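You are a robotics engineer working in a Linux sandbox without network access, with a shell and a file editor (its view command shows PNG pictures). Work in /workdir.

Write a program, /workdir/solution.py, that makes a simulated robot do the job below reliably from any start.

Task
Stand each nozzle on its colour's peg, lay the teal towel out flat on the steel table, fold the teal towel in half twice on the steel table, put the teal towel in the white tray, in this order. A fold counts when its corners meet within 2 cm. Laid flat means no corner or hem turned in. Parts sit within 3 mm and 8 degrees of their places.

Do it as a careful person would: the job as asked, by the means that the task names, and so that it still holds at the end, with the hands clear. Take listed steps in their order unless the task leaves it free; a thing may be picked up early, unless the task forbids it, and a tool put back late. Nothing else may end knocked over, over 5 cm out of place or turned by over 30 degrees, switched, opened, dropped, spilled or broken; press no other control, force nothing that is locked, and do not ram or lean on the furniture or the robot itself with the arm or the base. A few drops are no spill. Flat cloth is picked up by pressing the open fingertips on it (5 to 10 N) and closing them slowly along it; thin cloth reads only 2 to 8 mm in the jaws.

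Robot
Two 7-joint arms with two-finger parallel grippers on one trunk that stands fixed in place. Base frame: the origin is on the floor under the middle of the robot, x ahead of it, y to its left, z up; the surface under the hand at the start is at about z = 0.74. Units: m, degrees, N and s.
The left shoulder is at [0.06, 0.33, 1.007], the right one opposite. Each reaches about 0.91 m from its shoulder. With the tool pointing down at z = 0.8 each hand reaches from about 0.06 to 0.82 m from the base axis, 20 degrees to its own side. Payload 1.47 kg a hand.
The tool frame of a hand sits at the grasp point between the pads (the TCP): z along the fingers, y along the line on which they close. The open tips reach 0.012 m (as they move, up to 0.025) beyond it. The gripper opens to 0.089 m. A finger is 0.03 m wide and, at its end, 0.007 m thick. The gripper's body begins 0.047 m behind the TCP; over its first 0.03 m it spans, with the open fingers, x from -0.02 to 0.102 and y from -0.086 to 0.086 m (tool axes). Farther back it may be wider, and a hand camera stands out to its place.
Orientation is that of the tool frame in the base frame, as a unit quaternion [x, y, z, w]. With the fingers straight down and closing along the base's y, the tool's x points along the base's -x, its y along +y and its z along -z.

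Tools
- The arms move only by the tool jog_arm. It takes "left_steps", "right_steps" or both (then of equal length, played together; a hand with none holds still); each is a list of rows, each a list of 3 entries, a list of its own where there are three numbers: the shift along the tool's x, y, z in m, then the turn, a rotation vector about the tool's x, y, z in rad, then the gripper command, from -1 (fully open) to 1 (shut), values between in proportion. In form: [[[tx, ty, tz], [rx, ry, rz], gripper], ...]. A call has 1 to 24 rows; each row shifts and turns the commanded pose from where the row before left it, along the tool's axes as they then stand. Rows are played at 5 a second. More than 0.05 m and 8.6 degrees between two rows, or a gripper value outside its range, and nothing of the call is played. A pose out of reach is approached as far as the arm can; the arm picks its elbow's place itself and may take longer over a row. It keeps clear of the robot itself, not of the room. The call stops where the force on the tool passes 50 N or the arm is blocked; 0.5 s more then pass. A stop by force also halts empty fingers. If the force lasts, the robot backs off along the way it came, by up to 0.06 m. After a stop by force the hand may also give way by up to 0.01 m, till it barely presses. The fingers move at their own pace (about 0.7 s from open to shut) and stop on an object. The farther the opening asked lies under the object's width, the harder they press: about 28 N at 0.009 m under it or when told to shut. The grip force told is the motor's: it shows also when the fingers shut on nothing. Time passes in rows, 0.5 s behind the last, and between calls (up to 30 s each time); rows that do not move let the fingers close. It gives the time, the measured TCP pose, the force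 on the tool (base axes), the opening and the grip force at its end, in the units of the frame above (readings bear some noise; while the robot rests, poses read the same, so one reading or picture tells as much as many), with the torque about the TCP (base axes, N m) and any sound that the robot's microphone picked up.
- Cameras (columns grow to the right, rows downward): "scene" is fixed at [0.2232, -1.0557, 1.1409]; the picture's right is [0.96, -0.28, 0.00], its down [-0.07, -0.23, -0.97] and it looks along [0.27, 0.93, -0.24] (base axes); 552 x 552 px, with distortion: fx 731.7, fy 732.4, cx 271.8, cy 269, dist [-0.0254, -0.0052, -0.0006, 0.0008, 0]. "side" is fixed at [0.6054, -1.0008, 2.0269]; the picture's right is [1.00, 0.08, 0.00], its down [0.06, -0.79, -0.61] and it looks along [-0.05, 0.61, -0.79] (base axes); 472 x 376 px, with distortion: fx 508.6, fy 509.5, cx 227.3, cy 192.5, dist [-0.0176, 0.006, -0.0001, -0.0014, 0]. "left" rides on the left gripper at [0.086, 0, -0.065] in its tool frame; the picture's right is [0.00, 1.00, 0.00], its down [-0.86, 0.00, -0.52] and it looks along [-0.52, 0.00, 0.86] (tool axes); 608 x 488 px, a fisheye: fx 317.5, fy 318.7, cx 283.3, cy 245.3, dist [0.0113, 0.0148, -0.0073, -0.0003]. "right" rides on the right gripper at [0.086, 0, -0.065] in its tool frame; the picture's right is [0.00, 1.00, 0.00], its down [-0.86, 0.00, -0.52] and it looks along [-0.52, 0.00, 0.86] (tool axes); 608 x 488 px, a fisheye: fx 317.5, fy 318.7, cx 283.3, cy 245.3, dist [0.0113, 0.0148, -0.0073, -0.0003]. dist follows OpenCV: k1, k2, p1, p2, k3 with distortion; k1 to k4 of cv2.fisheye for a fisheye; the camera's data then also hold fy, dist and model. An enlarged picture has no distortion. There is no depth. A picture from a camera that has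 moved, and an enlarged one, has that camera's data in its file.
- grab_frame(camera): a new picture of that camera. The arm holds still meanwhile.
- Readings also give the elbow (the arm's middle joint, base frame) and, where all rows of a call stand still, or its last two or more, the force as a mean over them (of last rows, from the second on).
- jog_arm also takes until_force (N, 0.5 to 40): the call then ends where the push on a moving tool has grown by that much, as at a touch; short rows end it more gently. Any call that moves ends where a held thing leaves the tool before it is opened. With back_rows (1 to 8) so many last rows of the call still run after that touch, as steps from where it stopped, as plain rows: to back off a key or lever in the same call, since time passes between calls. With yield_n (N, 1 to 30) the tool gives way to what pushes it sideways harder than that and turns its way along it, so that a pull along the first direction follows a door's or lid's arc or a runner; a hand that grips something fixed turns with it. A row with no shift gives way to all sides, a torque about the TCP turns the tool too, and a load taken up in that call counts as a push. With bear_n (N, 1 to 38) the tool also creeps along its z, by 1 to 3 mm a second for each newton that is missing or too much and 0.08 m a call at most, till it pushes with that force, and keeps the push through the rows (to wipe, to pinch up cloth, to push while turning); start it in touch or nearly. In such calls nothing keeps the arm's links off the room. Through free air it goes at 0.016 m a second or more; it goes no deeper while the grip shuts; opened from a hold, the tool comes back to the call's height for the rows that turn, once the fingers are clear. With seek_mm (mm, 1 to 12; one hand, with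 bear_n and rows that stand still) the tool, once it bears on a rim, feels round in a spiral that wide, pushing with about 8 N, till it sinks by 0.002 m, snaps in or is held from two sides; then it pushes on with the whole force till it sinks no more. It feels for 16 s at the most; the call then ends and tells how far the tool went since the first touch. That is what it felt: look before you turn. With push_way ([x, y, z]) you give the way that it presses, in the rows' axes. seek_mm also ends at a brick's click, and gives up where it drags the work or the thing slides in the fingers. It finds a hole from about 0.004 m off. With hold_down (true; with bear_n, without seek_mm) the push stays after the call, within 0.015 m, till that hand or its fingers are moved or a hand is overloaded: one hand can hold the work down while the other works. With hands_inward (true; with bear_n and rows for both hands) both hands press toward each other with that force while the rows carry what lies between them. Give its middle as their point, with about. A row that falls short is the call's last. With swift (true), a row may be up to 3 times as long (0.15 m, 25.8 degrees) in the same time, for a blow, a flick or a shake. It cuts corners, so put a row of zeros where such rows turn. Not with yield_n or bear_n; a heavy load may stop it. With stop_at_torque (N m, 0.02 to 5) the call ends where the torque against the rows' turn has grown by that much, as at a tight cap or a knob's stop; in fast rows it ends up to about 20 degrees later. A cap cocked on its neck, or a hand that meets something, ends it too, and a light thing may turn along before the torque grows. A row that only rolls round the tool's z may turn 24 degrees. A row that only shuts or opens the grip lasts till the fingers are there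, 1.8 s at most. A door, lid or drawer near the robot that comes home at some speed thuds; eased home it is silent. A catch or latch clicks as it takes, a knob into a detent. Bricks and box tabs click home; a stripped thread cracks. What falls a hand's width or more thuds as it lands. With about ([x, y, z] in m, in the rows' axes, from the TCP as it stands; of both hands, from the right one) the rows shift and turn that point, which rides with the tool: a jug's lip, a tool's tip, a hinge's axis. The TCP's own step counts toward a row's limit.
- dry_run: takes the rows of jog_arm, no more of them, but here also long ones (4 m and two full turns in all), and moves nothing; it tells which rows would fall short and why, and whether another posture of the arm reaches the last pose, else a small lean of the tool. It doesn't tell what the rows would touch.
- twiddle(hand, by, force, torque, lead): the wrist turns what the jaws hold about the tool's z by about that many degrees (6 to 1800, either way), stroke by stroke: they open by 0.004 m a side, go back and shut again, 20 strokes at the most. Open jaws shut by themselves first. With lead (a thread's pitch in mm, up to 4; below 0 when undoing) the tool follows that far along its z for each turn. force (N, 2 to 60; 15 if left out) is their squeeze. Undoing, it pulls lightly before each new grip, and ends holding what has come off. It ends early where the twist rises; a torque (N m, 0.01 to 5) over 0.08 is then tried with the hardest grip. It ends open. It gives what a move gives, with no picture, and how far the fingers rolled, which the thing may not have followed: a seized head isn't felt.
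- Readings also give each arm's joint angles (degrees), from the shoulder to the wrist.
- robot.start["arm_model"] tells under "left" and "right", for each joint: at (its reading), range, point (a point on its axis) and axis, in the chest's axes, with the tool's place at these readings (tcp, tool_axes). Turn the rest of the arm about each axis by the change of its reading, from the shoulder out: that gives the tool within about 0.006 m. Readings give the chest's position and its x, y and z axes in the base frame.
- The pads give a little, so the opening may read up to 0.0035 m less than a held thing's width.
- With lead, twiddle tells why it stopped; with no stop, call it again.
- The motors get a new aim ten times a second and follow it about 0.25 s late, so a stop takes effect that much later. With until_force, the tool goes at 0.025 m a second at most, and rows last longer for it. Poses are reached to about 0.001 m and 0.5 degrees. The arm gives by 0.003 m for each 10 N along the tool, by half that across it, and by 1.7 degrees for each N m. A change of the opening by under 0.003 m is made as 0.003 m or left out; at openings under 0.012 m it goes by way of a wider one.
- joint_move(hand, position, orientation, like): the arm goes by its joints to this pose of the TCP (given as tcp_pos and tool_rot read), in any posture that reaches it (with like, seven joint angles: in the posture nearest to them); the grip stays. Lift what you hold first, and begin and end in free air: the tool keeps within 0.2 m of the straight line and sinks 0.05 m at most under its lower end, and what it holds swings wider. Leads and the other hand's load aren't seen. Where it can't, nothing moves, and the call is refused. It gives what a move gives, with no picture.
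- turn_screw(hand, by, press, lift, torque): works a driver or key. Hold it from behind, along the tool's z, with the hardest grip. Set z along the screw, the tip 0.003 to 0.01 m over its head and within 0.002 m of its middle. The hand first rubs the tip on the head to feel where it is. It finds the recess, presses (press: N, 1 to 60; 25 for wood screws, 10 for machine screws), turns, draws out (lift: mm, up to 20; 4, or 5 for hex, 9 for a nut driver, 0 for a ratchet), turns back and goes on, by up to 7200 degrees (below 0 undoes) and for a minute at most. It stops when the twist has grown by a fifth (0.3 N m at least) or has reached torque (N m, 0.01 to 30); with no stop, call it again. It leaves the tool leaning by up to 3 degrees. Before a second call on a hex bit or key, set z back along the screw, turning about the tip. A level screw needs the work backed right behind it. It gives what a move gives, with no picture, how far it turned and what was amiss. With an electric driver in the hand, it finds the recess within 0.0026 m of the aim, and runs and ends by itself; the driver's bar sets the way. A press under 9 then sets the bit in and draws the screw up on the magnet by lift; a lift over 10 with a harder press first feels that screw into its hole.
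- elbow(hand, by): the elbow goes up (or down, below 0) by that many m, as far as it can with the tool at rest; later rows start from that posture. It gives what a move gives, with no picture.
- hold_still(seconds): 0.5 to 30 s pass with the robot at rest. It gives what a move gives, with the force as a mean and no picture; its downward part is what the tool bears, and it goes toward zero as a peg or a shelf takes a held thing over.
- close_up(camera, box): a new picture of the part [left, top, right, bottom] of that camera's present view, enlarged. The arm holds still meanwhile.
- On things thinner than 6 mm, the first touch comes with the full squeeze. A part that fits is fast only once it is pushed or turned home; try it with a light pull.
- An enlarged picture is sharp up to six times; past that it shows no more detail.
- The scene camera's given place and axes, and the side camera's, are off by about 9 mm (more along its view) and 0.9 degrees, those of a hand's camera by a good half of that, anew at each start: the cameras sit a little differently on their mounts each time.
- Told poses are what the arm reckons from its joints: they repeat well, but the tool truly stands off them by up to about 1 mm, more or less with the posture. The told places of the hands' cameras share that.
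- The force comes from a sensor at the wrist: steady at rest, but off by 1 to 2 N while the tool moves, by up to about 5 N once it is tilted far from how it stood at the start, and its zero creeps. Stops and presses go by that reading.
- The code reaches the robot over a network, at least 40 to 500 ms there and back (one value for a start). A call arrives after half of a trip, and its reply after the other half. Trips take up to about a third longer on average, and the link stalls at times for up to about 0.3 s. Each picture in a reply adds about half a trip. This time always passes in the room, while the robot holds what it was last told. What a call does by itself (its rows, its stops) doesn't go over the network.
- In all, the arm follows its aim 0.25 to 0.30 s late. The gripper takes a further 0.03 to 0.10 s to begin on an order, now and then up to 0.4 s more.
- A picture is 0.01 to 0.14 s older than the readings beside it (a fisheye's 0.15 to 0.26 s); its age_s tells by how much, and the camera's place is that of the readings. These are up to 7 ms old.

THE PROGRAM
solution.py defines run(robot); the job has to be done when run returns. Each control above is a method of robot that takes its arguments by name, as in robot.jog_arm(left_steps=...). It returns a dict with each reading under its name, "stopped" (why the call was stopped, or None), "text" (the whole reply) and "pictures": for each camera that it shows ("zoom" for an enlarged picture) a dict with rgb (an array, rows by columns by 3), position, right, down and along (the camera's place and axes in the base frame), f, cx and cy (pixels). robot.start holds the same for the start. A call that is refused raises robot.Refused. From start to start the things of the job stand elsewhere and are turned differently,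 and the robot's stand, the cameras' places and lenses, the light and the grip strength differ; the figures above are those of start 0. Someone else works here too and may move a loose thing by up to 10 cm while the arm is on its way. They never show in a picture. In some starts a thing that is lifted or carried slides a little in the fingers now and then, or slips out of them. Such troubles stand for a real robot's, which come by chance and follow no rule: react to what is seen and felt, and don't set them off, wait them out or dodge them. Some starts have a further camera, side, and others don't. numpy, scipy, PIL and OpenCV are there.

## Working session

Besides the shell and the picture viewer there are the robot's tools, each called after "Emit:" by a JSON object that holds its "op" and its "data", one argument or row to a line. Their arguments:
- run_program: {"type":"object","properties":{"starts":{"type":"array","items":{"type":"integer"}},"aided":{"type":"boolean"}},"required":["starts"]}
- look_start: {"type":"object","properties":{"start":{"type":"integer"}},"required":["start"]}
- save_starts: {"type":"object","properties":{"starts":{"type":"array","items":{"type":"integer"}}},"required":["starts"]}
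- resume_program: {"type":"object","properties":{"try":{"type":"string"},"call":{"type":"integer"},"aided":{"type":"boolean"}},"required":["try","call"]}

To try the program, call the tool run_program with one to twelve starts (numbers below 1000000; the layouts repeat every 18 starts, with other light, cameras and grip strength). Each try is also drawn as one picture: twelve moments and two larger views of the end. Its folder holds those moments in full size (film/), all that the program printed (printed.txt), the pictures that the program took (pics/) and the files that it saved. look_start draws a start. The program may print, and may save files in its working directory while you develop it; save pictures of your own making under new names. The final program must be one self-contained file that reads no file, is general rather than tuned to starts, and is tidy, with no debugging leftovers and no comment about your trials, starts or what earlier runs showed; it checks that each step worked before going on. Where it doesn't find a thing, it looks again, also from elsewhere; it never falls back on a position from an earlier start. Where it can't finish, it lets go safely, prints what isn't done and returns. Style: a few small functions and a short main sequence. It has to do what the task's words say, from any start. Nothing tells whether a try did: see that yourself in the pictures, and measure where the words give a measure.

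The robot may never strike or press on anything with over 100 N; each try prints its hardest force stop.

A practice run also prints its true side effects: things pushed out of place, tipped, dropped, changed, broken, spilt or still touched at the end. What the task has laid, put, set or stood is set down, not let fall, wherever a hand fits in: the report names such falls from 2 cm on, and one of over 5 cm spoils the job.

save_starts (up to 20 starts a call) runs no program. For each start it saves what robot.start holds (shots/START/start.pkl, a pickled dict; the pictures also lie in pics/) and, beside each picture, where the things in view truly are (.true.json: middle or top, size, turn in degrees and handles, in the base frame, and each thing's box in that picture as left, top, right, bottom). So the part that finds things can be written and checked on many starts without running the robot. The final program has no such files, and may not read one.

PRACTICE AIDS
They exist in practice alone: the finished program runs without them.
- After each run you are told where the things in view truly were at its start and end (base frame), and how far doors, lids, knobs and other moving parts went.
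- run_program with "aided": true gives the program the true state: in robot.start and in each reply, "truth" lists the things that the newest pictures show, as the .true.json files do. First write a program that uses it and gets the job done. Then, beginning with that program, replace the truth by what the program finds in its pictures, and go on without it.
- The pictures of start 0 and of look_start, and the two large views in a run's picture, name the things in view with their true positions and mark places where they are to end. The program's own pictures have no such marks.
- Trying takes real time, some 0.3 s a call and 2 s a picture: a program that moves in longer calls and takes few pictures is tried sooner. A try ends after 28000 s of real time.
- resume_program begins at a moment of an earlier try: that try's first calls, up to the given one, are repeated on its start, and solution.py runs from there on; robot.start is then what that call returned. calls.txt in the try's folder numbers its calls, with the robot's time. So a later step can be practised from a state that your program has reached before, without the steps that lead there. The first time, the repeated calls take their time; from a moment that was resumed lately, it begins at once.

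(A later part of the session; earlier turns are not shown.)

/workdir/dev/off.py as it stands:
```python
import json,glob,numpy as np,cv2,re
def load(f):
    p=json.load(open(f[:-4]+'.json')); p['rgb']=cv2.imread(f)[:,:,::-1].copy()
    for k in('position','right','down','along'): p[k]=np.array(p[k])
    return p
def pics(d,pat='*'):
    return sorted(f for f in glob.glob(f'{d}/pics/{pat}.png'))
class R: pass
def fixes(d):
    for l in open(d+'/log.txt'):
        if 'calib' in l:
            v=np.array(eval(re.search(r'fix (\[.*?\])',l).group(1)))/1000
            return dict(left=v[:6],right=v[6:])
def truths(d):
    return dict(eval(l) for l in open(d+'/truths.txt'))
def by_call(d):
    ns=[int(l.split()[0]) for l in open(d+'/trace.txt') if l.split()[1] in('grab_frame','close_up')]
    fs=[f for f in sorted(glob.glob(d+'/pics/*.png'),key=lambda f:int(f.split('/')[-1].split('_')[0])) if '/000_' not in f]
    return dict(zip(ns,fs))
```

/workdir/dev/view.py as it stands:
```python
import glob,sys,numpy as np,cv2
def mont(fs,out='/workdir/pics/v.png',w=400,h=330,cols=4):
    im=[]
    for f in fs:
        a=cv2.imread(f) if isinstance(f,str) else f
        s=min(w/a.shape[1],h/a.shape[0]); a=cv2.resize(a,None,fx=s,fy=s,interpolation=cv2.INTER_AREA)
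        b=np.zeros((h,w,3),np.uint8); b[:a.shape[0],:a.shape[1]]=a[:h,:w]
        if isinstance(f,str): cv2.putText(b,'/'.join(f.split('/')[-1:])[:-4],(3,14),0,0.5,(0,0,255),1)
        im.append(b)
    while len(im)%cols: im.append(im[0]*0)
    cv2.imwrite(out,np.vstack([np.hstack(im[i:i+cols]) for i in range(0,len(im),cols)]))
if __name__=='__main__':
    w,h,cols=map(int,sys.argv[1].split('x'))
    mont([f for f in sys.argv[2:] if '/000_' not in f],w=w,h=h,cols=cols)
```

Emit:
{"op": "run_program", "data": {
  "starts": [120,121,122,123,124,125,126,127,128,129,130,131],
  "aided": true
}}

```text
start 120: the program ran to its end; ended at 1201 s after 642 calls; force stops 0; side effects: none; picture: runs/045_start120/film.png
truly, at the start (base frame, m): red flow nozzle middle [0.455, 0.234, 0.762], turned 134.0 degrees; yellow flow nozzle middle [0.642, 0.106, 0.762], turned -38.0 degrees; green flow nozzle middle [0.424, 0.175, 0.762], turned 94.0 degrees; blue flow nozzle middle [0.455, 0.443, 0.762], turned 1.0 degrees; teal towel middle [0.579, -0.08, 0.759], its own corners [[0.523, -0.075, 0.741], [0.494, -0.21, 0.741], [0.586, -0.177, 0.758], [0.718, 0.019, 0.741]], 37% lying open; steel table top [0.685, -0.05, 0.74], turned -90.0 degrees; white tray top [0.565, -0.365, 0.744], turned -90.0 degrees
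truly, at the end (base frame, m): red flow nozzle middle [0.54, 0.337, 0.772], turned 135.0 degrees; yellow flow nozzle middle [0.539, 0.282, 0.772], turned -39.0 degrees; green flow nozzle middle [0.541, 0.228, 0.772], turned 94.0 degrees; blue flow nozzle middle [0.541, 0.174, 0.772], turned 31.0 degrees; teal towel middle [0.557, -0.373, 0.748], its own corners [[0.461, -0.433, 0.749], [0.457, -0.431, 0.748], [0.46, -0.433, 0.747], [0.461, -0.432, 0.745]], 26% lying open; steel table top [0.685, -0.05, 0.74], turned -90.0 degrees; white tray top [0.565, -0.372, 0.744], turned -90.0 degrees; white tray middle [0.565, -0.372, 0.752], turned -90.0 degrees; bench multimeter range knob middle [0.579, -0.638, 0.949], turned to 0.0 degrees (shut 0.0, open 180.0)
truly, parts that move: bench multimeter range knob turns from 0 (shut) to 180 (open) degrees: 0 at the start, 0 to 0 on the way, 0 at the end; seals drawer slides from 0 (shut) to 105 (open) mm: 0 at the start, 0 to 0 on the way, 0 at the end
The towel's layers lie askew: spreading it anew.
Done.

start 121: the program ran to its end; ended at 1352 s after 586 calls; force stops 0; side effects: none; picture: runs/045_start121/film.png
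truly, at the start (base frame, m): red flow nozzle middle [0.532, 0.192, 0.762], turned -171.0 degrees; yellow flow nozzle middle [0.476, 0.205, 0.762], turned 87.0 degrees; green flow nozzle middle [0.484, 0.387, 0.762], turned -80.0 degrees; blue flow nozzle middle [0.5, 0.474, 0.762], turned 64.0 degrees; teal towel middle [0.642, -0.033, 0.762], its own corners [[0.594, -0.039, 0.741], [0.567, -0.155, 0.741], [0.648, -0.129, 0.75], [0.756, 0.084, 0.741]], 32% lying open; steel table top [0.735, 0.0, 0.74], turned -90.0 degrees; white tray top [0.615, -0.315, 0.744], turned -90.0 degrees; white tray middle [0.615, -0.315, 0.752], turned -90.0 degrees
truly, at the end (base frame, m): red flow nozzle middle [0.591, 0.386, 0.772], turned -170.0 degrees; yellow flow nozzle middle [0.589, 0.332, 0.772], turned 87.0 degrees; green flow nozzle middle [0.591, 0.278, 0.772], turned -80.0 degrees; blue flow nozzle middle [0.589, 0.224, 0.772], turned 64.0 degrees; teal towel middle [0.652, -0.023, 0.744], its own corners [[0.704, 0.212, 0.742], [0.498, 0.046, 0.754], [0.703, -0.217, 0.741], [0.534, -0.099, 0.741]], 58% lying open; steel table top [0.735, 0.0, 0.74], turned -90.0 degrees; white tray top [0.629, -0.333, 0.744], turned -94.0 degrees; white tray middle [0.629, -0.333, 0.752], turned -94.0 degrees; bench multimeter range knob middle [0.629, -0.588, 0.949], turned to 0.0 degrees (shut 0.0, open 180.0); cordless soldering iron middle [0.402, -0.63, 0.909], turned -6.0 degrees
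truly, parts that move: bench multimeter range knob turns from 0 (shut) to 180 (open) degrees: 0 at the start, 0 to 0 on the way, 0 at the end
Stopped, as time. Not done: towel laid flat, folded twice and in the tray, with the tray in its place.

start 122: the program ran to its end; ended at 402 s after 261 calls; force stops 0; side effects: none; picture: runs/045_start122/film.png
truly, at the start (base frame, m): red flow nozzle middle [0.364, 0.105, 0.762], turned -116.0 degrees; yellow flow nozzle middle [0.36, 0.168, 0.762], turned -17.0 degrees; green flow nozzle middle [0.384, 0.282, 0.762], turned 91.0 degrees; blue flow nozzle middle [0.366, 0.397, 0.762], turned 8.0 degrees; teal towel middle [0.56, -0.066, 0.759], its own corners [[0.506, -0.08, 0.741], [0.52, -0.196, 0.741], [0.556, -0.14, 0.76], [0.623, -0.005, 0.805]], 28% lying open; steel table top [0.585, -0.05, 0.74], turned -90.0 degrees; white tray top [0.465, -0.365, 0.744], turned -90.0 degrees; white tray middle [0.465, -0.365, 0.752], turned -90.0 degrees
truly, at the end (base frame, m): red flow nozzle middle [0.44, 0.337, 0.772], turned -117.0 degrees; yellow flow nozzle middle [0.44, 0.283, 0.772], turned -17.0 degrees; green flow nozzle middle [0.441, 0.227, 0.772], turned 91.0 degrees; blue flow nozzle middle [0.44, 0.174, 0.772], turned 10.0 degrees; teal towel middle [0.458, -0.371, 0.747], its own corners [[0.362, -0.434, 0.747], [0.364, -0.432, 0.745], [0.362, -0.437, 0.749], [0.361, -0.435, 0.748]], 27% lying open; steel table top [0.585, -0.05, 0.74], turned -90.0 degrees; white tray top [0.465, -0.367, 0.744], turned -90.0 degrees; white tray middle [0.465, -0.367, 0.752], turned -90.0 degrees; bench multimeter range knob middle [0.479, -0.638, 0.949], turned to 0.0 degrees (shut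 0.0, open 180.0)
truly, parts that move: bench multimeter range knob turns from 0 (shut) to 180 (open) degrees: 0 at the start, 0 to 0 on the way, 0 at the end
Done.

start 123: the program ran to its end; ended at 461 s after 268 calls; force stops 0; side effects: none; picture: runs/045_start123/film.png
truly, at the start (base frame, m): red flow nozzle middle [0.499, 0.278, 0.762], turned -168.0 degrees; yellow flow nozzle middle [0.493, 0.17, 0.762], turned 138.0 degrees; green flow nozzle middle [0.7, 0.438, 0.762], turned -81.0 degrees; blue flow nozzle middle [0.495, 0.442, 0.762], turned 4.0 degrees; teal towel middle [0.649, -0.025, 0.762], its own corners [[0.604, -0.042, 0.741], [0.614, -0.156, 0.741], [0.68, -0.109, 0.741], [0.749, 0.093, 0.741]], 29% lying open; steel table top [0.735, 0.0, 0.74], turned -90.0 degrees; white tray top [0.615, -0.315, 0.744], turned -90.0 degrees; white tray middle [0.615, -0.315, 0.752], turned -90.0 degrees
truly, at the end (base frame, m): red flow nozzle middle [0.59, 0.387, 0.772], turned -167.0 degrees; yellow flow nozzle middle [0.589, 0.333, 0.772], turned 137.0 degrees; green flow nozzle middle [0.591, 0.279, 0.772], turned -79.0 degrees; blue flow nozzle middle [0.589, 0.224, 0.772], turned 4.0 degrees; teal towel middle [0.61, -0.321, 0.748], its own corners [[0.514, -0.378, 0.747], [0.514, -0.381, 0.745], [0.513, -0.387, 0.75], [0.512, -0.383, 0.748]], 27% lying open; steel table top [0.735, 0.0, 0.74], turned -90.0 degrees; white tray top [0.616, -0.316, 0.744], turned -90.0 degrees; white tray middle [0.616, -0.316, 0.752], turned -90.0 degrees; bench multimeter range knob middle [0.629, -0.588, 0.949], turned to 0.0 degrees (shut 0.0, open 180.0); cordless soldering iron middle [0.402, -0.63, 0.909], turned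 -6.0 degrees
truly, parts that move: bench multimeter range knob turns from 0 (shut) to 180 (open) degrees: 0 at the start, 0 to 0 on the way, 0 at the end
Done.

start 124: the program ran to its end; ended at 1007 s after 530 calls; force stops 0; side effects: none; picture: runs/045_start124/film.png
truly, at the start (base frame, m): red flow nozzle middle [0.473, 0.22, 0.762], turned 21.0 degrees; yellow flow nozzle middle [0.479, 0.363, 0.762], turned -12.0 degrees; green flow nozzle middle [0.621, 0.146, 0.762], turned 139.0 degrees; blue flow nozzle middle [0.483, 0.139, 0.762], turned 84.0 degrees; teal towel middle [0.646, -0.08, 0.759], its own corners [[0.585, -0.076, 0.741], [0.531, -0.122, 0.756], [0.622, -0.166, 0.749], [0.787, 0.002, 0.741]], 31% lying open; steel table top [0.685, -0.05, 0.74], turned -90.0 degrees; white tray top [0.565, -0.365, 0.744], turned -90.0 degrees; white tray middle [0.565, -0.365, 0.752], turned -90.0 degrees
truly, at the end (base frame, m): red flow nozzle middle [0.54, 0.335, 0.772], turned 20.0 degrees; yellow flow nozzle middle [0.539, 0.281, 0.772], turned -12.0 degrees; green flow nozzle middle [0.54, 0.228, 0.772], turned 138.0 degrees; blue flow nozzle middle [0.541, 0.174, 0.772], turned 83.0 degrees; teal towel middle [0.561, -0.376, 0.748], its own corners [[0.463, -0.437, 0.746], [0.466, -0.436, 0.749], [0.471, -0.447, 0.745], [0.466, -0.442, 0.746]], 26% lying open; steel table top [0.685, -0.05, 0.74], turned -90.0 degrees; white tray top [0.564, -0.372, 0.744], turned -90.0 degrees; white tray middle [0.564, -0.372, 0.752], turned -90.0 degrees; bench multimeter range knob middle [0.579, -0.638, 0.949], turned to 0.0 degrees (shut 0.0, open 180.0)
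truly, parts that move: bench multimeter range knob turns from 0 (shut) to 180 (open) degrees: 0 at the start, 0 to 0 on the way, 0 at the end
The towel's layers lie askew: spreading it anew.
Done.

start 125: the program ran to its end; ended at 842 s after 461 calls; force stops 0; side effects: none; picture: runs/045_start125/film.png
truly, at the start (base frame, m): red flow nozzle middle [0.52, 0.351, 0.762], turned -55.0 degrees; yellow flow nozzle middle [0.639, 0.2, 0.762], turned -155.0 degrees; green flow nozzle middle [0.575, 0.491, 0.762], turned -147.0 degrees; blue flow nozzle middle [0.572, 0.416, 0.762], turned -21.0 degrees; teal towel middle [0.66, 0.074, 0.761], its own corners [[0.609, 0.054, 0.741], [0.595, -0.032, 0.773], [0.693, -0.007, 0.76], [0.674, 0.102, 0.798]], 25% lying open; steel table top [0.785, 0.05, 0.74], turned -90.0 degrees; white tray top [0.665, -0.265, 0.744], turned -90.0 degrees
truly, at the end (base frame, m): red flow nozzle middle [0.641, 0.436, 0.772], turned -55.0 degrees; yellow flow nozzle middle [0.64, 0.382, 0.772], turned -155.0 degrees; green flow nozzle middle [0.641, 0.327, 0.772], turned -147.0 degrees; blue flow nozzle middle [0.641, 0.274, 0.772], turned 177.0 degrees; teal towel middle [0.658, -0.273, 0.747], its own corners [[0.562, -0.337, 0.748], [0.559, -0.333, 0.748], [0.56, -0.335, 0.747], [0.566, -0.335, 0.745]], 27% lying open; steel table top [0.785, 0.05, 0.74], turned -90.0 degrees; white tray top [0.662, -0.273, 0.744], turned -90.0 degrees; cordless soldering iron middle [0.452, -0.58, 0.909], turned -6.0 degrees; white tray middle [0.662, -0.273, 0.752], turned -90.0 degrees; reel of solder middle [0.46, -0.65, 0.911], turned -90.0 degrees
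truly, parts that move: bench multimeter range knob turns from 0 (shut) to 180 (open) degrees: 0 at the start, 0 to 0 on the way, 0 at the end
Done.

start 126: the program ran to its end; ended at 852 s after 447 calls; force stops 0; side effects: none; picture: runs/045_start126/film.png
truly, at the start (base frame, m): red flow nozzle middle [0.508, 0.223, 0.762], turned -17.0 degrees; yellow flow nozzle middle [0.687, 0.114, 0.762], turned -131.0 degrees; green flow nozzle middle [0.502, 0.321, 0.762], turned 97.0 degrees; blue flow nozzle middle [0.498, 0.133, 0.762], turned 19.0 degrees; teal towel middle [0.648, -0.072, 0.758], its own corners [[0.592, -0.059, 0.741], [0.521, -0.165, 0.741], [0.639, -0.17, 0.764], [0.765, 0.013, 0.741]], 34% lying open; steel table top [0.735, -0.05, 0.74], turned -90.0 degrees; white tray top [0.615, -0.365, 0.744], turned -90.0 degrees; white tray middle [0.615, -0.365, 0.752], turned -90.0 degrees
truly, at the end (base frame, m): red flow nozzle middle [0.589, 0.337, 0.772], turned -17.0 degrees; yellow flow nozzle middle [0.589, 0.283, 0.772], turned -131.0 degrees; green flow nozzle middle [0.591, 0.229, 0.772], turned 98.0 degrees; blue flow nozzle middle [0.591, 0.174, 0.772], turned 18.0 degrees; teal towel middle [0.603, -0.381, 0.748], its own corners [[0.507, -0.445, 0.746], [0.509, -0.444, 0.745], [0.507, -0.444, 0.75], [0.505, -0.44, 0.747]], 27% lying open; steel table top [0.735, -0.05, 0.74], turned -90.0 degrees; white tray top [0.611, -0.379, 0.744], turned -90.0 degrees; white tray middle [0.611, -0.379, 0.752], turned -90.0 degrees; bench multimeter range knob middle [0.629, -0.638, 0.949], turned to 0.0 degrees (shut 0.0, open 180.0); cordless soldering iron middle [0.402, -0.68, 0.909], turned -6.0 degrees
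truly, parts that move: bench multimeter range knob turns from 0 (shut) to 180 (open) degrees: 0 at the start, 0 to 0 on the way, 0 at the end
The towel's layers lie askew: spreading it anew.
Done.

start 127: the program ran to its end; ended at 780 s after 449 calls; force stops 0; side effects: none; picture: runs/045_start127/film.png
truly, at the start (base frame, m): red flow nozzle middle [0.52, 0.223, 0.762], turned 56.0 degrees; yellow flow nozzle middle [0.599, 0.421, 0.762], turned 132.0 degrees; green flow nozzle middle [0.503, 0.281, 0.762], turned -149.0 degrees; blue flow nozzle middle [0.661, 0.227, 0.762], turned 146.0 degrees; teal towel middle [0.637, -0.069, 0.761], its own corners [[0.581, -0.064, 0.741], [0.526, -0.116, 0.761], [0.616, -0.151, 0.746], [0.713, -0.047, 0.796]], 26% lying open; steel table top [0.735, -0.05, 0.74], turned -90.0 degrees; white tray top [0.615, -0.365, 0.744], turned -90.0 degrees; white tray middle [0.615, -0.365, 0.752], turned -90.0 degrees
truly, at the end (base frame, m): red flow nozzle middle [0.59, 0.336, 0.772], turned 57.0 degrees; yellow flow nozzle middle [0.589, 0.282, 0.772], turned 133.0 degrees; green flow nozzle middle [0.591, 0.227, 0.772], turned -149.0 degrees; blue flow nozzle middle [0.591, 0.174, 0.772], turned 146.0 degrees; teal towel middle [0.629, -0.37, 0.748], its own corners [[0.53, -0.417, 0.761], [0.526, -0.421, 0.748], [0.527, -0.425, 0.747], [0.529, -0.424, 0.745]], 26% lying open; steel table top [0.735, -0.05, 0.74], turned -90.0 degrees; white tray top [0.634, -0.368, 0.744], turned -94.0 degrees; white tray middle [0.634, -0.368, 0.752], turned -94.0 degrees; cordless soldering iron middle [0.402, -0.68, 0.909], turned -6.0 degrees
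truly, parts that move: bench multimeter range knob turns from 0 (shut) to 180 (open) degrees: 0 at the start, 0 to 0 on the way, 0 at the end; seals drawer slides from 0 (shut) to 105 (open) mm: 0 at the start, 0 to 0 on the way, 0 at the end; magnets drawer slides from 0 (shut) to 105 (open) mm: 0 at the start, 0 to 0 on the way, 0 at the end; glands drawer slides from 0 (shut) to 105 (open) mm: 0 at the start, 0 to 0 on the way, 0 at the end
Done.

start 128: the program ran to its end; ended at 502 s after 281 calls; force stops 0; side effects: none; picture: runs/045_start128/film.png
truly, at the start (base frame, m): red flow nozzle middle [0.455, 0.295, 0.762], turned -86.0 degrees; yellow flow nozzle middle [0.472, 0.504, 0.762], turned -88.0 degrees; green flow nozzle middle [0.47, 0.398, 0.762], turned -141.0 degrees; blue flow nozzle middle [0.602, 0.534, 0.762], turned 27.0 degrees; teal towel middle [0.622, 0.031, 0.759], its own corners [[0.569, 0.037, 0.741], [0.513, -0.012, 0.763], [0.607, -0.059, 0.741], [0.755, 0.074, 0.741]], 27% lying open; steel table top [0.685, 0.05, 0.74], turned -90.0 degrees; white tray top [0.565, -0.265, 0.744], turned -90.0 degrees; white tray middle [0.565, -0.265, 0.752], turned -90.0 degrees
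truly, at the end (base frame, m): red flow nozzle middle [0.539, 0.436, 0.772], turned -86.0 degrees; yellow flow nozzle middle [0.539, 0.382, 0.772], turned -110.0 degrees; green flow nozzle middle [0.541, 0.328, 0.772], turned -141.0 degrees; blue flow nozzle middle [0.539, 0.275, 0.772], turned 27.0 degrees; teal towel middle [0.559, -0.277, 0.747], its own corners [[0.463, -0.337, 0.746], [0.465, -0.339, 0.745], [0.463, -0.343, 0.749], [0.464, -0.34, 0.747]], 26% lying open; steel table top [0.685, 0.05, 0.74], turned -90.0 degrees; white tray top [0.566, -0.272, 0.744], turned -90.0 degrees; white tray middle [0.566, -0.272, 0.752], turned -90.0 degrees; cordless soldering iron middle [0.352, -0.58, 0.909], turned -6.0 degrees; reel of solder middle [0.36, -0.65, 0.911], turned -90.0 degrees
truly, parts that move: bench multimeter range knob turns from 0 (shut) to 180 (open) degrees: 0 at the start, 0 to 0 on the way, 0 at the end
Done.

start 129: the program ran to its end; ended at 450 s after 258 calls; force stops 0; side effects: none; picture: runs/045_start129/film.png
truly, at the start (base frame, m): red flow nozzle middle [0.454, 0.303, 0.762], turned -29.0 degrees; yellow flow nozzle middle [0.479, 0.218, 0.762], turned -18.0 degrees; green flow nozzle middle [0.478, 0.171, 0.762], turned 177.0 degrees; blue flow nozzle middle [0.471, 0.113, 0.762], turned 170.0 degrees; teal towel middle [0.635, -0.034, 0.759], its own corners [[0.594, -0.055, 0.741], [0.586, -0.169, 0.741], [0.659, -0.111, 0.769], [0.711, 0.063, 0.741]], 29% lying open; steel table top [0.685, -0.05, 0.74], turned -90.0 degrees; white tray top [0.565, -0.365, 0.744], turned -90.0 degrees; white tray middle [0.565, -0.365, 0.752], turned -90.0 degrees
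truly, at the end (base frame, m): red flow nozzle middle [0.54, 0.336, 0.772], turned -29.0 degrees; yellow flow nozzle middle [0.54, 0.281, 0.772], turned -18.0 degrees; green flow nozzle middle [0.541, 0.228, 0.772], turned 177.0 degrees; blue flow nozzle middle [0.541, 0.174, 0.772], turned 171.0 degrees; teal towel middle [0.56, -0.369, 0.747], its own corners [[0.47, -0.439, 0.745], [0.466, -0.432, 0.747], [0.461, -0.43, 0.747], [0.465, -0.428, 0.758]], 27% lying open; steel table top [0.685, -0.05, 0.74], turned -90.0 degrees; white tray top [0.565, -0.367, 0.744], turned -90.0 degrees; white tray middle [0.565, -0.367, 0.752], turned -90.0 degrees; bench multimeter range knob middle [0.579, -0.638, 0.949], turned to 0.0 degrees (shut 0.0, open 180.0)
truly, parts that move: bench multimeter range knob turns from 0 (shut) to 180 (open) degrees: 0 at the start, 0 to 0 on the way, 0 at the end
Done.

start 130: the program ran to its end; ended at 1332 s after 757 calls; force stops 0; side effects: none; picture: runs/045_start130/film.png
truly, at the start (base frame, m): red flow nozzle middle [0.451, 0.119, 0.762], turned -81.0 degrees; yellow flow nozzle middle [0.449, 0.305, 0.762], turned 35.0 degrees; green flow nozzle middle [0.572, 0.403, 0.762], turned -21.0 degrees; blue flow nozzle middle [0.44, 0.241, 0.762], turned 55.0 degrees; teal towel middle [0.641, -0.079, 0.757], its own corners [[0.59, -0.061, 0.741], [0.557, -0.184, 0.741], [0.627, -0.207, 0.741], [0.743, -0.018, 0.741]], 35% lying open; steel table top [0.685, -0.05, 0.74], turned -90.0 degrees; white tray top [0.565, -0.365, 0.744], turned -90.0 degrees
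truly, at the end (base frame, m): red flow nozzle middle [0.54, 0.336, 0.772], turned -80.0 degrees; yellow flow nozzle middle [0.539, 0.282, 0.772], turned 65.0 degrees; green flow nozzle middle [0.54, 0.229, 0.772], turned -21.0 degrees; blue flow nozzle middle [0.54, 0.174, 0.772], turned 55.0 degrees; teal towel middle [0.6, -0.054, 0.746], its own corners [[0.547, -0.027, 0.743], [0.668, 0.124, 0.743], [0.427, -0.14, 0.746], [0.654, -0.236, 0.741]], 55% lying open; steel table top [0.685, -0.05, 0.74], turned -90.0 degrees; white tray top [0.569, -0.375, 0.744], turned -92.0 degrees; white tray middle [0.569, -0.375, 0.752], turned -92.0 degrees; bench multimeter range knob middle [0.579, -0.638, 0.949], turned to 0.0 degrees (shut 0.0, open 180.0)
truly, parts that move: bench multimeter range knob turns from 0 (shut) to 180 (open) degrees: 0 at the start, 0 to 0 on the way, 0 at the end
The towel's layers lie askew: spreading it anew.
Stopped, as time. Not done: towel laid flat, folded twice and in the tray, with the tray in its place.

start 131: the program ran to its end; ended at 1347 s after 695 calls; force stops 0; side effects: none; picture: runs/045_start131/film.png
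truly, at the start (base frame, m): red flow nozzle middle [0.558, 0.416, 0.762], turned 67.0 degrees; yellow flow nozzle middle [0.392, 0.169, 0.762], turned -164.0 degrees; green flow nozzle middle [0.422, 0.32, 0.762], turned 140.0 degrees; blue flow nozzle middle [0.407, 0.232, 0.762], turned 162.0 degrees; teal towel middle [0.579, -0.021, 0.762], its own corners [[0.531, -0.014, 0.741], [0.5, -0.122, 0.741], [0.57, -0.111, 0.741], [0.701, 0.064, 0.741]], 29% lying open; steel table top [0.635, -0.05, 0.74], turned -90.0 degrees; white tray top [0.515, -0.365, 0.744], turned -90.0 degrees; white tray middle [0.515, -0.365, 0.752], turned -90.0 degrees
truly, at the end (base frame, m): red flow nozzle middle [0.49, 0.337, 0.772], turned 67.0 degrees; yellow flow nozzle middle [0.49, 0.281, 0.772], turned -164.0 degrees; green flow nozzle middle [0.491, 0.228, 0.772], turned 139.0 degrees; blue flow nozzle middle [0.491, 0.174, 0.772], turned 162.0 degrees; teal towel middle [0.547, -0.057, 0.745], its own corners [[0.407, -0.194, 0.742], [0.575, -0.252, 0.741], [0.457, 0.075, 0.741], [0.558, 0.118, 0.741]], 55% lying open; steel table top [0.635, -0.05, 0.74], turned -90.0 degrees; white tray top [0.516, -0.372, 0.744], turned -91.0 degrees; white tray middle [0.516, -0.372, 0.752], turned -91.0 degrees; bench multimeter range knob middle [0.529, -0.638, 0.949], turned to 0.0 degrees (shut 0.0, open 180.0)
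truly, parts that move: bench multimeter range knob turns from 0 (shut) to 180 (open) degrees: 0 at the start, 0 to 0 on the way, 0 at the end
The towel's layers lie askew: spreading it anew.
Stopped, as time. Not done: towel laid flat, folded twice and in the tray, with the tray in its place.
```

```bash
cd /workdir/dev; python f3.py 45
```

```text
045_start120  {limit:1250 seed:8}
   234 F1 top-bottom [-4,3,1] [-2,0,2] [0.399,0.14] fill 0.983 lifted [0.0023,0.0023]
   247 FOLD2 max 396 [[1,196,1],[3,-200,3],[-1,196,3],[-2,-196,5]] [0.398,0.14] fill 0.975 lifted [0.012]
   260 FOLD2 max 397 [[1,196,1],[2,-200,3],[-1,196,3],[-2,-196,5]] [0.397,0.142] fill 0.96 lifted [0.0115]
   273 FOLD2 max 396 [[1,195,1],[-1,195,3],[1,-201,4],[-4,-195,5]] [0.396,0.141] fill 0.965 lifted [0.0115]
   286 FOLD2 max 398 [[1,196,1],[1,-202,3],[-1,196,3],[-4,-196,5]] [0.398,0.14] fill 0.973 lifted [0.012]
   299 FOLD2 max 398 [[1,196,1],[2,-202,3],[-1,196,3],[-3,-196,4]] [0.398,0.141] fill 0.961 lifted [0.0115]
      MISS right [0.6441,-0.2949,0.773,-60.1006,0.0,0.0,0.0] [0.6462,-0.2947,0.7884]
      MISS right [0.6462,-0.2947,0.855,-60.1006,0.6366,-0.5006,0.035] [0.6428,-0.2973,0.8406]
   574 F1 top-bottom [-5,6,8] [-3,0,1] [0.396,0.142] fill 0.963 lifted [0.0023,0.0023]
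   590 FOLD2 max 10 [[8,0,1],[-1,2,2],[-1,0,4],[1,-2,5]] [0.202,0.138] fill 0.979 lifted [0.0053]
   613 FOLD2 max 6 [[2,2,1],[0,-3,3],[-2,1,4],[0,-1,5]] [0.202,0.14] fill 0.976 lifted [0.0048]
   628 END max 5 [[0,0,5],[0,-2,7],[-4,0,8],[0,0,9]] [0.206,0.144] fill 0.978 lifted [0.0044]
045_start121  {limit:1250 seed:3}
      MISS right [0.6938,-0.2497,0.773,-135.0,0.0,0.0,0.035] [0.6965,-0.2464,0.788]
      MISS right [0.6965,-0.2464,0.855,-135.2273,0.2368,-0.2741,0.035] [0.6941,-0.2512,0.8406]
045_start122  {limit:1250 seed:10}
   193 F1 top-bottom [-4,4,1] [-2,1,2] [0.398,0.14] fill 0.967 lifted [0.0026,0.0026]
   209 FOLD2 max 18 [[0,8,1],[10,5,1],[0,-5,1],[-2,-9,2]] [0.198,0.152] fill 0.942 lifted [0.0038]
   232 FOLD2 max 10 [[2,4,1],[0,1,2],[0,-1,4],[0,-4,6]] [0.201,0.144] fill 0.956 lifted [0.0064]
   247 END max 7 [[2,2,5],[0,0,7],[0,0,8],[0,-2,9]] [0.206,0.146] fill 0.974 lifted [0.0061]
045_start123  {limit:1250 seed:0}
   200 F1 top-bottom [-1,-2,2] [-4,-3,1] [0.399,0.14] fill 0.966 lifted [0.0022,0.003]
   216 FOLD2 max 14 [[3,4,1],[1,8,2],[-1,-4,3],[-1,-6,5]] [0.204,0.142] fill 0.956 lifted [0.0044]
   239 FOLD2 max 10 [[0,2,1],[1,4,3],[0,-2,4],[0,-6,6]] [0.2,0.142] fill 0.965 lifted [0.0048]
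   254 END max 10 [[0,0,5],[0,4,7],[-2,0,8],[0,-6,10]] [0.204,0.145] fill 0.98 lifted [0.0044]
045_start124  {limit:1250 seed:9}
   235 F1 top-bottom [-4,4,2] [-5,4,1] [0.396,0.141] fill 0.943 lifted [0.0027,0.0023]
   252 FOLD2 max 30 [[0,14,1],[18,7,1],[0,-16,1],[-1,-7,1]] [0.204,0.152] fill 0.905 lifted [0.0035]
   272 FOLD2 max 30 [[0,15,1],[17,7,1],[0,-15,1],[-1,-7,1]] [0.208,0.154] fill 0.89 lifted [0.]
   287 FOLD2 max 31 [[-3,14,1],[13,6,1],[3,-16,1],[-5,-6,1]] [0.205,0.155] fill 0.885 lifted [0.002]
   302 FOLD2 max 33 [[-5,14,-2],[-5,-6,-1],[12,6,1],[5,-17,1]] [0.205,0.155] fill 0.892 lifted [0.002]
   316 FOLD2 max 67 [[-6,-6,-8],[-10,12,-5],[6,6,1],[30,-42,1]] [0.207,0.178] fill 0.808 lifted [0.002]
   462 F1 top-bottom [-5,0,1] [4,9,0] [0.394,0.14] fill 0.979 lifted [0.0023,0.0023]
   478 FOLD2 max 18 [[6,-13,1],[0,-2,1],[-2,2,2],[0,3,4]] [0.2,0.146] fill 0.943 lifted [0.0074]
   501 FOLD2 max 9 [[2,-5,1],[-2,0,2],[-4,1,3],[2,0,4]] [0.2,0.139] fill 0.978 lifted [0.0043]
   516 END max 12 [[4,-7,5],[-3,2,6],[0,-2,6],[0,4,9]] [0.204,0.144] fill 0.974 lifted [0.0047]
045_start125  {limit:1250 seed:7}
   356 F1 top-bottom [-2,4,0] [-3,-2,1] [0.394,0.14] fill 0.979 lifted [0.0024,0.0024]
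   372 FOLD2 max 53 [[9,-22,1],[6,-16,1],[-17,24,2],[-6,16,2]] [0.2,0.175] fill 0.859 lifted [0.004]
   396 FOLD2 max 21 [[0,7,1],[0,4,2],[9,-12,4],[0,-4,6]] [0.2,0.152] fill 0.934 lifted [0.006]
   414 FOLD2 max 15 [[0,5,1],[0,2,3],[6,-9,4],[0,-2,5]] [0.2,0.148] fill 0.946 lifted [0.0056]
   432 FOLD2 max 8 [[2,3,1],[-2,0,3],[-2,0,4],[2,-4,5]] [0.198,0.14] fill 0.985 lifted [0.004]
   447 END max 8 [[4,0,5],[-1,0,7],[1,-1,8],[-3,2,8]] [0.204,0.142] fill 0.975 lifted [0.0044]
045_start126  {limit:1250 seed:5}
   214 F1 top-bottom [2,12,1] [30,13,2] [0.404,0.145] fill 0.927 lifted [0.0022,0.0022]
   379 F1 top-bottom [-1,6,1] [-1,1,2] [0.4,0.139] fill 0.961 lifted [0.0029,0.0025]
   395 FOLD2 max 14 [[8,3,1],[0,3,2],[-2,-3,2],[0,-7,6]] [0.202,0.146] fill 0.943 lifted [0.0043]
   418 FOLD2 max 7 [[2,2,1],[0,0,2],[-2,0,4],[0,-4,5]] [0.199,0.142] fill 0.97 lifted [0.0072]
   433 END max 5 [[2,0,5],[0,-1,6],[-1,4,7],[0,0,10]] [0.205,0.143] fill 0.982 lifted [0.0043]
045_start127  {limit:1250 seed:4}
      MISS right [0.6969,-0.2976,0.773,-279.8166,0.0,0.0,0.035] [0.7006,-0.2999,0.7875]
      MISS right [0.7006,-0.2999,0.855,-280.1395,0.4269,-0.6885,0.035] [0.6971,-0.3006,0.8395]
   363 F1 top-bottom [-2,5,3] [0,-2,11] [0.396,0.141] fill 0.957 lifted [0.0025,0.0025]
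   379 FOLD2 max 31 [[-2,-13,1],[8,15,1],[0,12,2],[0,-12,15]] [0.201,0.161] fill 0.898 lifted [0.0043]
   402 FOLD2 max 18 [[1,6,1],[-1,3,3],[-2,-5,4],[2,-3,17]] [0.2,0.148] fill 0.941 lifted [0.0076]
   420 FOLD2 max 16 [[0,2,1],[0,0,3],[-2,-4,4],[2,0,17]] [0.198,0.142] fill 0.97 lifted [0.0047]
   435 END max 17 [[1,-2,5],[-1,-2,7],[-2,2,8],[2,4,21]] [0.204,0.142] fill 0.979 lifted [0.0043]
045_start128  {limit:1250 seed:11}
   213 F1 top-bottom [-3,2,3] [-5,-1,1] [0.396,0.14] fill 0.968 lifted [0.0024,0.0024]
   229 FOLD2 max 18 [[0,10,1],[8,6,1],[0,-6,1],[0,-8,2]] [0.201,0.152] fill 0.93 lifted [0.0044]
   252 FOLD2 max 9 [[1,2,1],[-1,4,2],[1,-2,3],[-1,-6,4]] [0.201,0.144] fill 0.962 lifted [0.0065]
   267 END max 7 [[2,0,5],[0,2,6],[0,0,7],[-1,-4,9]] [0.204,0.146] fill 0.981 lifted [0.0061]
045_start129  {limit:1250 seed:1}
   190 F1 top-bottom [-9,-2,1] [-2,-5,9] [0.392,0.137] fill 0.974 lifted [0.0023,0.0023]
   206 FOLD2 max 19 [[11,-10,1],[-1,4,1],[-2,0,3],[1,0,13]] [0.199,0.136] fill 0.972 lifted [0.0044]
   229 FOLD2 max 17 [[4,-8,1],[0,2,3],[-2,-2,5],[0,2,15]] [0.198,0.138] fill 0.978 lifted [0.0048]
   244 END max 18 [[4,-8,5],[0,-1,7],[-4,1,7],[0,4,18]] [0.203,0.146] fill 0.971 lifted [0.0048]
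045_start130  {limit:1250 seed:6}
   575 F1 top-bottom [-2,5,6] [-2,-2,2] [0.397,0.14] fill 0.975 lifted [0.0024,0.0024]
   591 FOLD2 max 33 [[-3,23,1],[24,4,1],[2,-8,1],[-2,-4,1]] [0.21,0.148] fill 0.914 lifted [0.0032]
   610 FOLD2 max 32 [[-2,22,1],[24,4,1],[2,-8,1],[-2,-4,1]] [0.21,0.148] fill 0.924 lifted [0.0032]
   624 FOLD2 max 33 [[-6,22,1],[20,4,1],[4,-9,1],[-4,-4,1]] [0.204,0.148] fill 0.924 lifted [0.0032]
   639 FOLD2 max 36 [[16,2,1],[8,-10,1],[-8,-2,1],[-11,20,2]] [0.208,0.148] fill 0.911 lifted [0.002]
   653 FOLD2 max 44 [[-10,-2,-5],[-16,20,0],[12,2,1],[10,-16,1]] [0.211,0.154] fill 0.875 lifted [0.002]
   667 FOLD2 max 44 [[-10,-2,-7],[-16,18,-2],[12,2,1],[10,-16,1]] [0.211,0.154] fill 0.882 lifted [0.002]
   682 FOLD2 max 47 [[-10,-2,-11],[-18,16,-7],[10,2,0],[14,-18,1]] [0.211,0.156] fill 0.842 lifted [0.002]
045_start131  {limit:1250 seed:2}
      MISS right [0.595,-0.2996,0.773,-60.0,0.0,0.0,0.0] [0.6001,-0.2976,0.7893]
      MISS right [0.6001,-0.2976,0.855,-60.0015,1.0497,-0.4737,0.035] [0.5948,-0.2997,0.8392]
   399 F1 top-bottom [3,1,0] [-4,-3,1] [0.392,0.141] fill 0.965 lifted [0.0024,0.0024]
   415 FOLD2 max 44 [[20,-31,1],[-4,6,2],[4,-1,2],[-8,1,4]] [0.206,0.164] fill 0.878 lifted [0.004]
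   435 FOLD2 max 42 [[20,-29,1],[-4,5,2],[4,0,2],[-8,0,4]] [0.204,0.165] fill 0.871 lifted [0.0029]
   453 FOLD2 max 60 [[28,-32,1],[-6,16,4],[3,-2,4],[-3,2,4]] [0.206,0.164] fill 0.882 lifted [0.0032]
   468 FOLD2 max 64 [[36,-32,1],[-6,16,4],[3,-2,5],[-3,2,5]] [0.21,0.166] fill 0.862 lifted [0.0019]
   482 FOLD2 max 98 [[73,-42,1],[-6,16,4],[3,-2,4],[-3,2,4]] [0.213,0.179] fill 0.807 lifted [0.0019]
```

```bash
cd /workdir/dev; python sm.py '045_start121'; python sm.py '045_start13*'
```

```text
== 045_start121 {limit:1250 seed:3}
84: 0.32 firstR[1,0.005] w2.3 h.447 s.451 >L[3,.004] w2.3 T0.415
118: 0.58 firstL[2,0.002] w2.0 h.365 s.447 >R[0,.004] w2.0 T0.459 MISS151 MISS152
155: 0.59 FLIP [[2,.054],[1,.036]] w2.0/2.3 T0.284
174: 0.65 firstL[2,0.04] w2.3 h.437 s.453 >R[0,.005] w3.6 T0.433
207: 0.58 FLIP [[3,.035],[0,.05]] THIN[0.0023,0.0013]
219: 0.57 FLIP [[3,.043],[0,.038]] w2.0/2.0 T0.327
238: 0.44 firstR[0,0.003] w1.7 h.415 s.417 >L[2,.017] w2.6 T0.361
274: 0.56 firstL[3,0.003] w2.0 h.359 s.452 >R[1,.004] w1.7 T0.456
309: 0.59 FLIP [[3,.045],[0,.033]] w3.3/2.3 T0.285
328: 0.71 PL1LR
336: 0.77 firstL[2,0.024] THIN[0.]
348: 0.77 firstR[0,0.029] w2.6 h.454 s.456 >L[2,.014] w6.3 T0.405
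382: 0.52 firstR[1,0.003] w2.3 h.425 s.433 >L[3,.005] w2.3 T0.421
416: 0.56 firstL[3,0.006] w2.0 h.405 s.417 >R[1,.011] w2.3 T0.407
451: 0.57 firstR[0,0.004] w2.0 h.329 s.343 >L[0,.006] w2.3 T0.341
485: 0.71 firstR[3,0.021] w2.0 h.453 s.456 >L[1,.004] w2.0 T0.420
519: 0.56 FLIP [[1,.047],[2,.036]] w2.3/2.3 T0.307
538: 0.43 firstR[2,0.003] w2.3 h.356 s.437 >L[0,.005] w2.3 T0.414
572: 0.59
== 045_start130 {limit:1250 seed:6} stand69
120: 0.35 firstR[1,0.004] w2.4 h.427 s.44 >L[3,.018] w3.6 T0.383
153: 0.6 FLIP [[3,.033],[0,.034]] w3.6/2.4 T0.304
172: 0.72 PL1LR
181: 0.8 PL1LR
189: 0.91 SMOOTH [[3,.027],[0,.037]] w2.4/2.4 T0.303
208: 0.94 PL1L
216: 0.94 FLIP [[2,.036],[1,.036]] w2.4/2.4 T0.303
235: 0.66 firstR[0,0.005] w2.4 h.439 s.456 >L[2,.046] w2.0 T0.377
271: 0.62 firstL[2,0.004] w2.4 h.439 s.441 >R[0,.005] w3.2 T0.388
306: 0.57 firstL[2,0.034] THIN[0.]
318: 0.57 firstR[0,0.001] w2.4 h.442 s.44 >L[2,.022] w6.8 T0.347
354: 0.54 firstR[1,0.004] w2.4 h.385 s.44 >L[3,.012] w2.8 T0.379
389: 0.47 firstR[0,0.005] w2.4 h.433 s.436 >L[2,.023] w7.2 T0.345
424: 0.55 firstR[1,0.005] w2.0 h.441 s.463 >L[3,.042] w3.2 T0.361
459: 0.48 FLIP [[2,.037],[1,.045]] w2.4/2.8 T0.270
478: 0.44 firstL[2,0.045] w12.0 h.44 s.449 >R[0,.005] w2.4 T0.436
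513: 0.6 FLIP [[3,.032],[0,.033]] w2.4/3.2 T0.303
532: 0.79 PL1LR
540: 0.98 SMOOTH [[3,.033],[0,.038]] w2.4/2.8 T0.290
559: 0.98 w2.4/2.4
575:FOLD1 0.51 w3.2
591:FOLD2 0.28 THIN[0.]
610:FOLD2 0.28 THIN[0.002]
624:FOLD2 0.27 w2.0 THIN[0.002]
639:FOLD2 0.28 THIN[0.002]
653:FOLD2 0.28 THIN[0.002]
667:FOLD2 0.28 w2.0 THIN[0.002]
682:FOLD2 0.28
685: 0.28 firstR[2,0.19] w2.4 h.338 s.337 >LNone
710: 0.18 firstR[3,0.006] w2.0 h.442 s.449 >L[1,.013] w4.8 T0.422
743: 0.55
== 045_start131 {limit:1250 seed:2}
86: 0.29 firstR[1,0.005] w2.4 h.447 s.455 >L[3,.007] w3.5 T0.423
122: 0.61 FLIP [[3,.026],[0,.037]] w2.4/2.4 T0.285
141: 0.64 firstR[1,0.005] w2.4 h.429 s.446 >L[3,.005] w3.5 T0.420
176: 0.55 firstR[2,0.007] w2.9 h.448 s.455 >L[0,.011] w0.8 T0.460 MISS205 MISS207
210: 0.35 firstR[1,0.024] w3.2 h.259 s.341 >L[3,.005]
235: 0.25 firstR[3,0.005] w2.4 h.47 s.476 >L[1,.006] w9.9 T0.420
271: 0.57 FLIP [[0,.035],[3,.039]] w2.4/2.9 T0.273
291: 0.4 firstL[1,0.005] w2.4 h.45 s.452 >R[3,.005] w2.4 T0.430
328: 0.58 FLIP [[1,.037],[2,.036]] w2.4/2.4 T0.302
347: 0.76 PL1LR
355: 0.88 PL1L
363: 0.96 SMOOTH [[1,.039],[2,.038]] w2.4/2.4 T0.304
382: 0.99 w2.4/2.4
399:FOLD1 0.51 w4.0
415:FOLD2 0.29 w2.9 THIN[0.0029]
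435:FOLD2 0.29 w3.2
453:FOLD2 0.29 w1.9 THIN[0.0019]
468:FOLD2 0.3 THIN[0.0029]
482:FOLD2 0.31
485: 0.31 firstR[1,0.118] w2.4 h.416 s.422 >L[3,.014] w2.4 T0.388
521: 0.39 FLIP [[3,.075],[1,.038]] w2.9/2.4 T0.326
540: 0.5 firstR[0,0.004] w2.4 h.374 s.442 >L[2,.004] w2.4 T0.423
576: 0.42 firstL[3,0.003] w2.4 h.434 s.439 >R[1,.003] w1.9 T0.419
612: 0.55 firstR[0,0.005] w2.4 h.444 s.453 >L[2,.005] w2.4 T0.423
646: 0.57 firstR[1,0.005] w2.4 h.366 s.447 >L[3,.057] w2.4 T0.378
681: 0.55
```

```bash
cd /workdir/dev; cat t28.py; cat t24.py; cat jobs.py; sed -n '/^\[235 /,/^\[320 /p' ../runs/045_start124/log.txt | cut -c1-220 | grep -v -e "tray 0" -e corners; grep -E "^(100|300|500) " ../runs/045_start124/trace.txt | cut -c1-60
```

```text
"""t28.py RUN:n ... : large top views of packets with true corners"""
import sys,cv2,numpy as np,glob
from off import *
import sol
ims=[]
for a in sys.argv[1:]:
    r,ns=a.split(':'); d=glob.glob('/workdir/runs/'+r+'*')[0]; fx=fixes(d); T=truths(d); P=by_call(d)
    for n in map(int,ns.split(',')):
        f=P[n]; hand=f.split('_')[-1][:-4]; v=sol.View(load(f),fx[hand])
        t=[x for x in T[n] if 'towel' in x['name']][0]; c=np.array(t['centre'][:2])
        g=c+np.stack(np.meshgrid(np.linspace(.14,-.14,500),np.linspace(.14,-.14,500),indexing='ij'),-1)
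        z=np.array(t['own_corners'])[:,2].mean()
        im=v.sample(v.balanced,g,z); m=v.sample(v.mask('teal'),g,z)>0
        im=np.clip(im*150/np.median(im[m][:,1]),0,255).astype(np.uint8)[:,:,::-1].copy()
        for i,k in enumerate(t['own_corners']):
            p=tuple(int(round(u)) for u in ((g[0,0]-k[:2])/.28*499)[::-1]); cv2.circle(im,p,2,(0,0,255),-1); cv2.putText(im,f'{i}',p,0,.5,(0,0,255),1)
        cv2.putText(im,f'{r} {n}',(3,20),0,.7,(0,0,255),2); ims.append(im)
ims+=[ims[0]*0]*(-len(ims)%3)
cv2.imwrite('/workdir/pics/v.png',np.vstack([np.hstack(ims[i:i+3]) for i in range(0,len(ims),3)]))
"""t24.py RUN:n,n,... : enhanced top views of SPREAD states with the plough strokes"""
from sol import *
import off,re,glob,sys
from view import mont
ims=[]
for a in sys.argv[1:]:
    r,ns=a.split(':'); d=glob.glob('/workdir/runs/'+r)[0]; bc=off.by_call(d); fx=off.fixes(d); L=open(d+'/log.txt').read().splitlines()
    try: tr=off.truths(d)
    except Exception: tr={}
    for n in map(int,ns.split(',')):
        views=[View(off.load(bc[m]),fx[h]) for m,h in zip((n-1,n),HANDS)]
        tw=Towel(views); c=tw.centre
        g=np.stack(np.meshgrid(c[0]+np.arange(0.18,-0.16,-0.001),c[1]+np.arange(0.23,-0.23,-0.001),indexing='ij'),-1)
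        w=np.clip((g[...,1]-c[1])/0.1+0.5,0,1)
        im=sum(k*(lambda z:z-np.median(z[tw.covers(g)]))(np.log(v.sample(v.balanced[...,1],g,CLOTH_Z)+0.01)) for v,k in zip(views,(w,1-w)))
        im=cv2.cvtColor(np.clip(im*330+128,0,255).astype(np.uint8),cv2.COLOR_GRAY2BGR)
        px=lambda k:(int((c[1]+0.23-k[1])*1000),int((c[0]+0.18-k[0])*1000))
        for t in tr.get(n,[]):
            for i,k in enumerate(t.get('own_corners',[])): cv2.circle(im,px(k),2,(0,0,255),-1); cv2.putText(im,str(i),px(k),0,0.5,(0,0,255),1)
        for l in L:
            if l.startswith(f'[{n} ') and ' plough ' in l:
                for s,wy,gp in [eval(x) for x in re.findall(r':(\[\[.*?\],[\d.]+\])',l)]:
                    s=np.array(s); cv2.arrowedLine(im,px(s),px(s+gp*np.array(wy)),(255,0,0),1)
        cv2.putText(im,f"{d[-2:]} {n}",(3,335),0,0.7,(255,0,0),2); ims.append(im)
mont(ims,w=400,h=296,cols=4)
"""jobs.py 'python list of dicts with run=...' : queue for resumed experiments"""
import sys,re,pickle,json,shutil,numpy as np
from off import *
st=pickle.load(open('/workdir/shots/0/start.pkl','rb'))
model=json.loads(json.dumps(st['arm_model'],default=lambda a:np.asarray(a).tolist()))
jobs=eval(sys.argv[1])
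for j in jobs:
    d='/workdir/runs/'+j['run']; log=open(d+'/log.txt').read()
    j['state']=dict(model=model,fix={h:v.tolist() for h,v in fixes(d).items()},pegs=eval(re.search(r'pegs (\[.*?\])',log).group(1)),
        cams={h:{k:v for k,v in json.load(open(pics(d,'*'+h)[0][:-4]+'.json')).items() if k in('cx','cy')} for h in('left','right')},
        moved=next((eval(l.split()[-1]) for l in log.split('\n') if ' rim ' in l),[0.,0.]))
json.dump(jobs,open('/tmp/jobs.json','w')); shutil.rmtree('/tmp/tickets',ignore_errors=True); print(len(jobs),'jobs')
[235 439s] FOLD1 sides 6 6 | 396 396 | 400 392 z[3, 5, 2, 1] open 0.5  | size [0.396,0.141] fill 0.943 blunt  flaws [7,6,10,4]
[235 439s]   ease left [20.0,-12.0,12.0,123.0,-2.0,47.0,33.0] [-2.0,-13.0,32.0,123.0,5.0,48.0,28.0] [-0.8153,-0.8153] 6 6
[239 447s]   changed right 0.
[241 450s]   press [[[0.496,-0.078,0.76,-179.275,0.0,0.0,0.058],6.7]]
[242 460s]   closed [[0.0074,[0.6,0.9,6.5]]]
[243 462s]   lifted [0.0035]
[247 473s]   drawn [0.0031]
[252 478s] FOLD2 sides 19 9 | 29 21 | 30 24 z[1, 1, 1, 1] open 0.28  | size [0.204,0.152] fill 0.905 blunt  flaws [7,4,43,26]
[257 485s] scoop 0.02 0.03
[260 492s]   changed right 0.022
[262 496s]   press [[[0.616,-0.173,0.764,-90.0,0.0,0.0,0.03],6.4]]
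[263 498s]   closed [[0.0062,[1.6,-0.7,8.4]]]
[264 499s]   lifted [0.]
[264 499s]   thin [0.]
[272 510s] FOLD2 sides 19 8 | 28 22 | 30 23 z[1, 1, 1, 1] open 0.28  | size [0.208,0.154] fill 0.89 blunt  flaws [7,6,37,27]
[272 510s] scoop 0.036 0.05
[275 516s]   changed right 0.0744
[277 520s]   press [[[0.606,-0.175,0.761,-92.603,0.0,0.0,0.05],7.9]]
[278 522s]   closed [[0.0074,[1.2,-0.6,4.4]]]
[279 524s]   lifted [0.002]
[279 524s]   thin [0.002]
[287 535s] FOLD2 sides 18 12 | 24 21 | 31 22 z[1, 1, 1, 1] open 0.27  | size [0.205,0.155] fill 0.885 blunt  flaws [31,5,27,27,40]
[287 535s] scoop 0.02 0.03
[290 542s]   changed right 0.0208
[292 546s]   press [[[0.586,-0.174,0.764,-92.337,0.0,0.0,0.03],8.2]]
[293 548s]   closed [[0.0082,[1.5,0.0,7.3]]]
[294 550s]   lifted [0.002]
[294 550s]   thin [0.002]
[302 560s] FOLD2 sides 19 15 | 24 20 | 33 21 z[-2, 1, 1, -1] open 0.27  | size [0.205,0.155] fill 0.892 blunt  flaws [32,8,26,26,46]
[302 560s] scoop 0.036 0.05
[305 566s]   changed right 0.0262
[307 571s]   press [[[0.568,-0.175,0.761,-92.337,0.0,0.0,0.05],10.2]]
[308 574s]   closed [[0.0027,[1.2,0.5,6.3]]]
[308 574s]   thin [0.0027]
[316 584s] FOLD2 sides 18 52 | 53 18 | 67 19 z[-5, 1, 1, -8] open 0.29  | size [0.207,0.178] fill 0.808 blunt  flaws [48,40,12,12,19,24]
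[319 587s] SPREAD sides 18 52 | 53 18 | 67 19 z[-5, 1, 1, -8] open 0.29  | size [0.206,0.177] fill 0.816 blunt  flaws [47,41,11,17,19,15]
[319 587s] first right [[0.4115,-0.2778],[0.5141,0.8578],11.6985] [2,0.004]
[320 591s]   ease right [-20.0,-27.0,27.0,133.0,22.0,52.0,-4.0] [-0.0,-24.0,10.0,133.0,11.0,49.0,4.0] [-1.5418,-0.986] 5 5
100 jog_arm t=154.3 w=224 {right_steps:18 swift:True} r:[0.5
300 jog_arm t=559.9 w=1274 {left_steps:6 right_steps:6 swift
500 grab_frame t=954.1 w=2536 {camera:left}  T[[0.419,-0.257
```

```bash
cd /workdir/dev; python t28.py 045_start124:252,272 045_start130:591 045_start131:415 045_start127:379,420 045_start129:229 045_start122:209 045_start125:372
```

```text
(no output)
```

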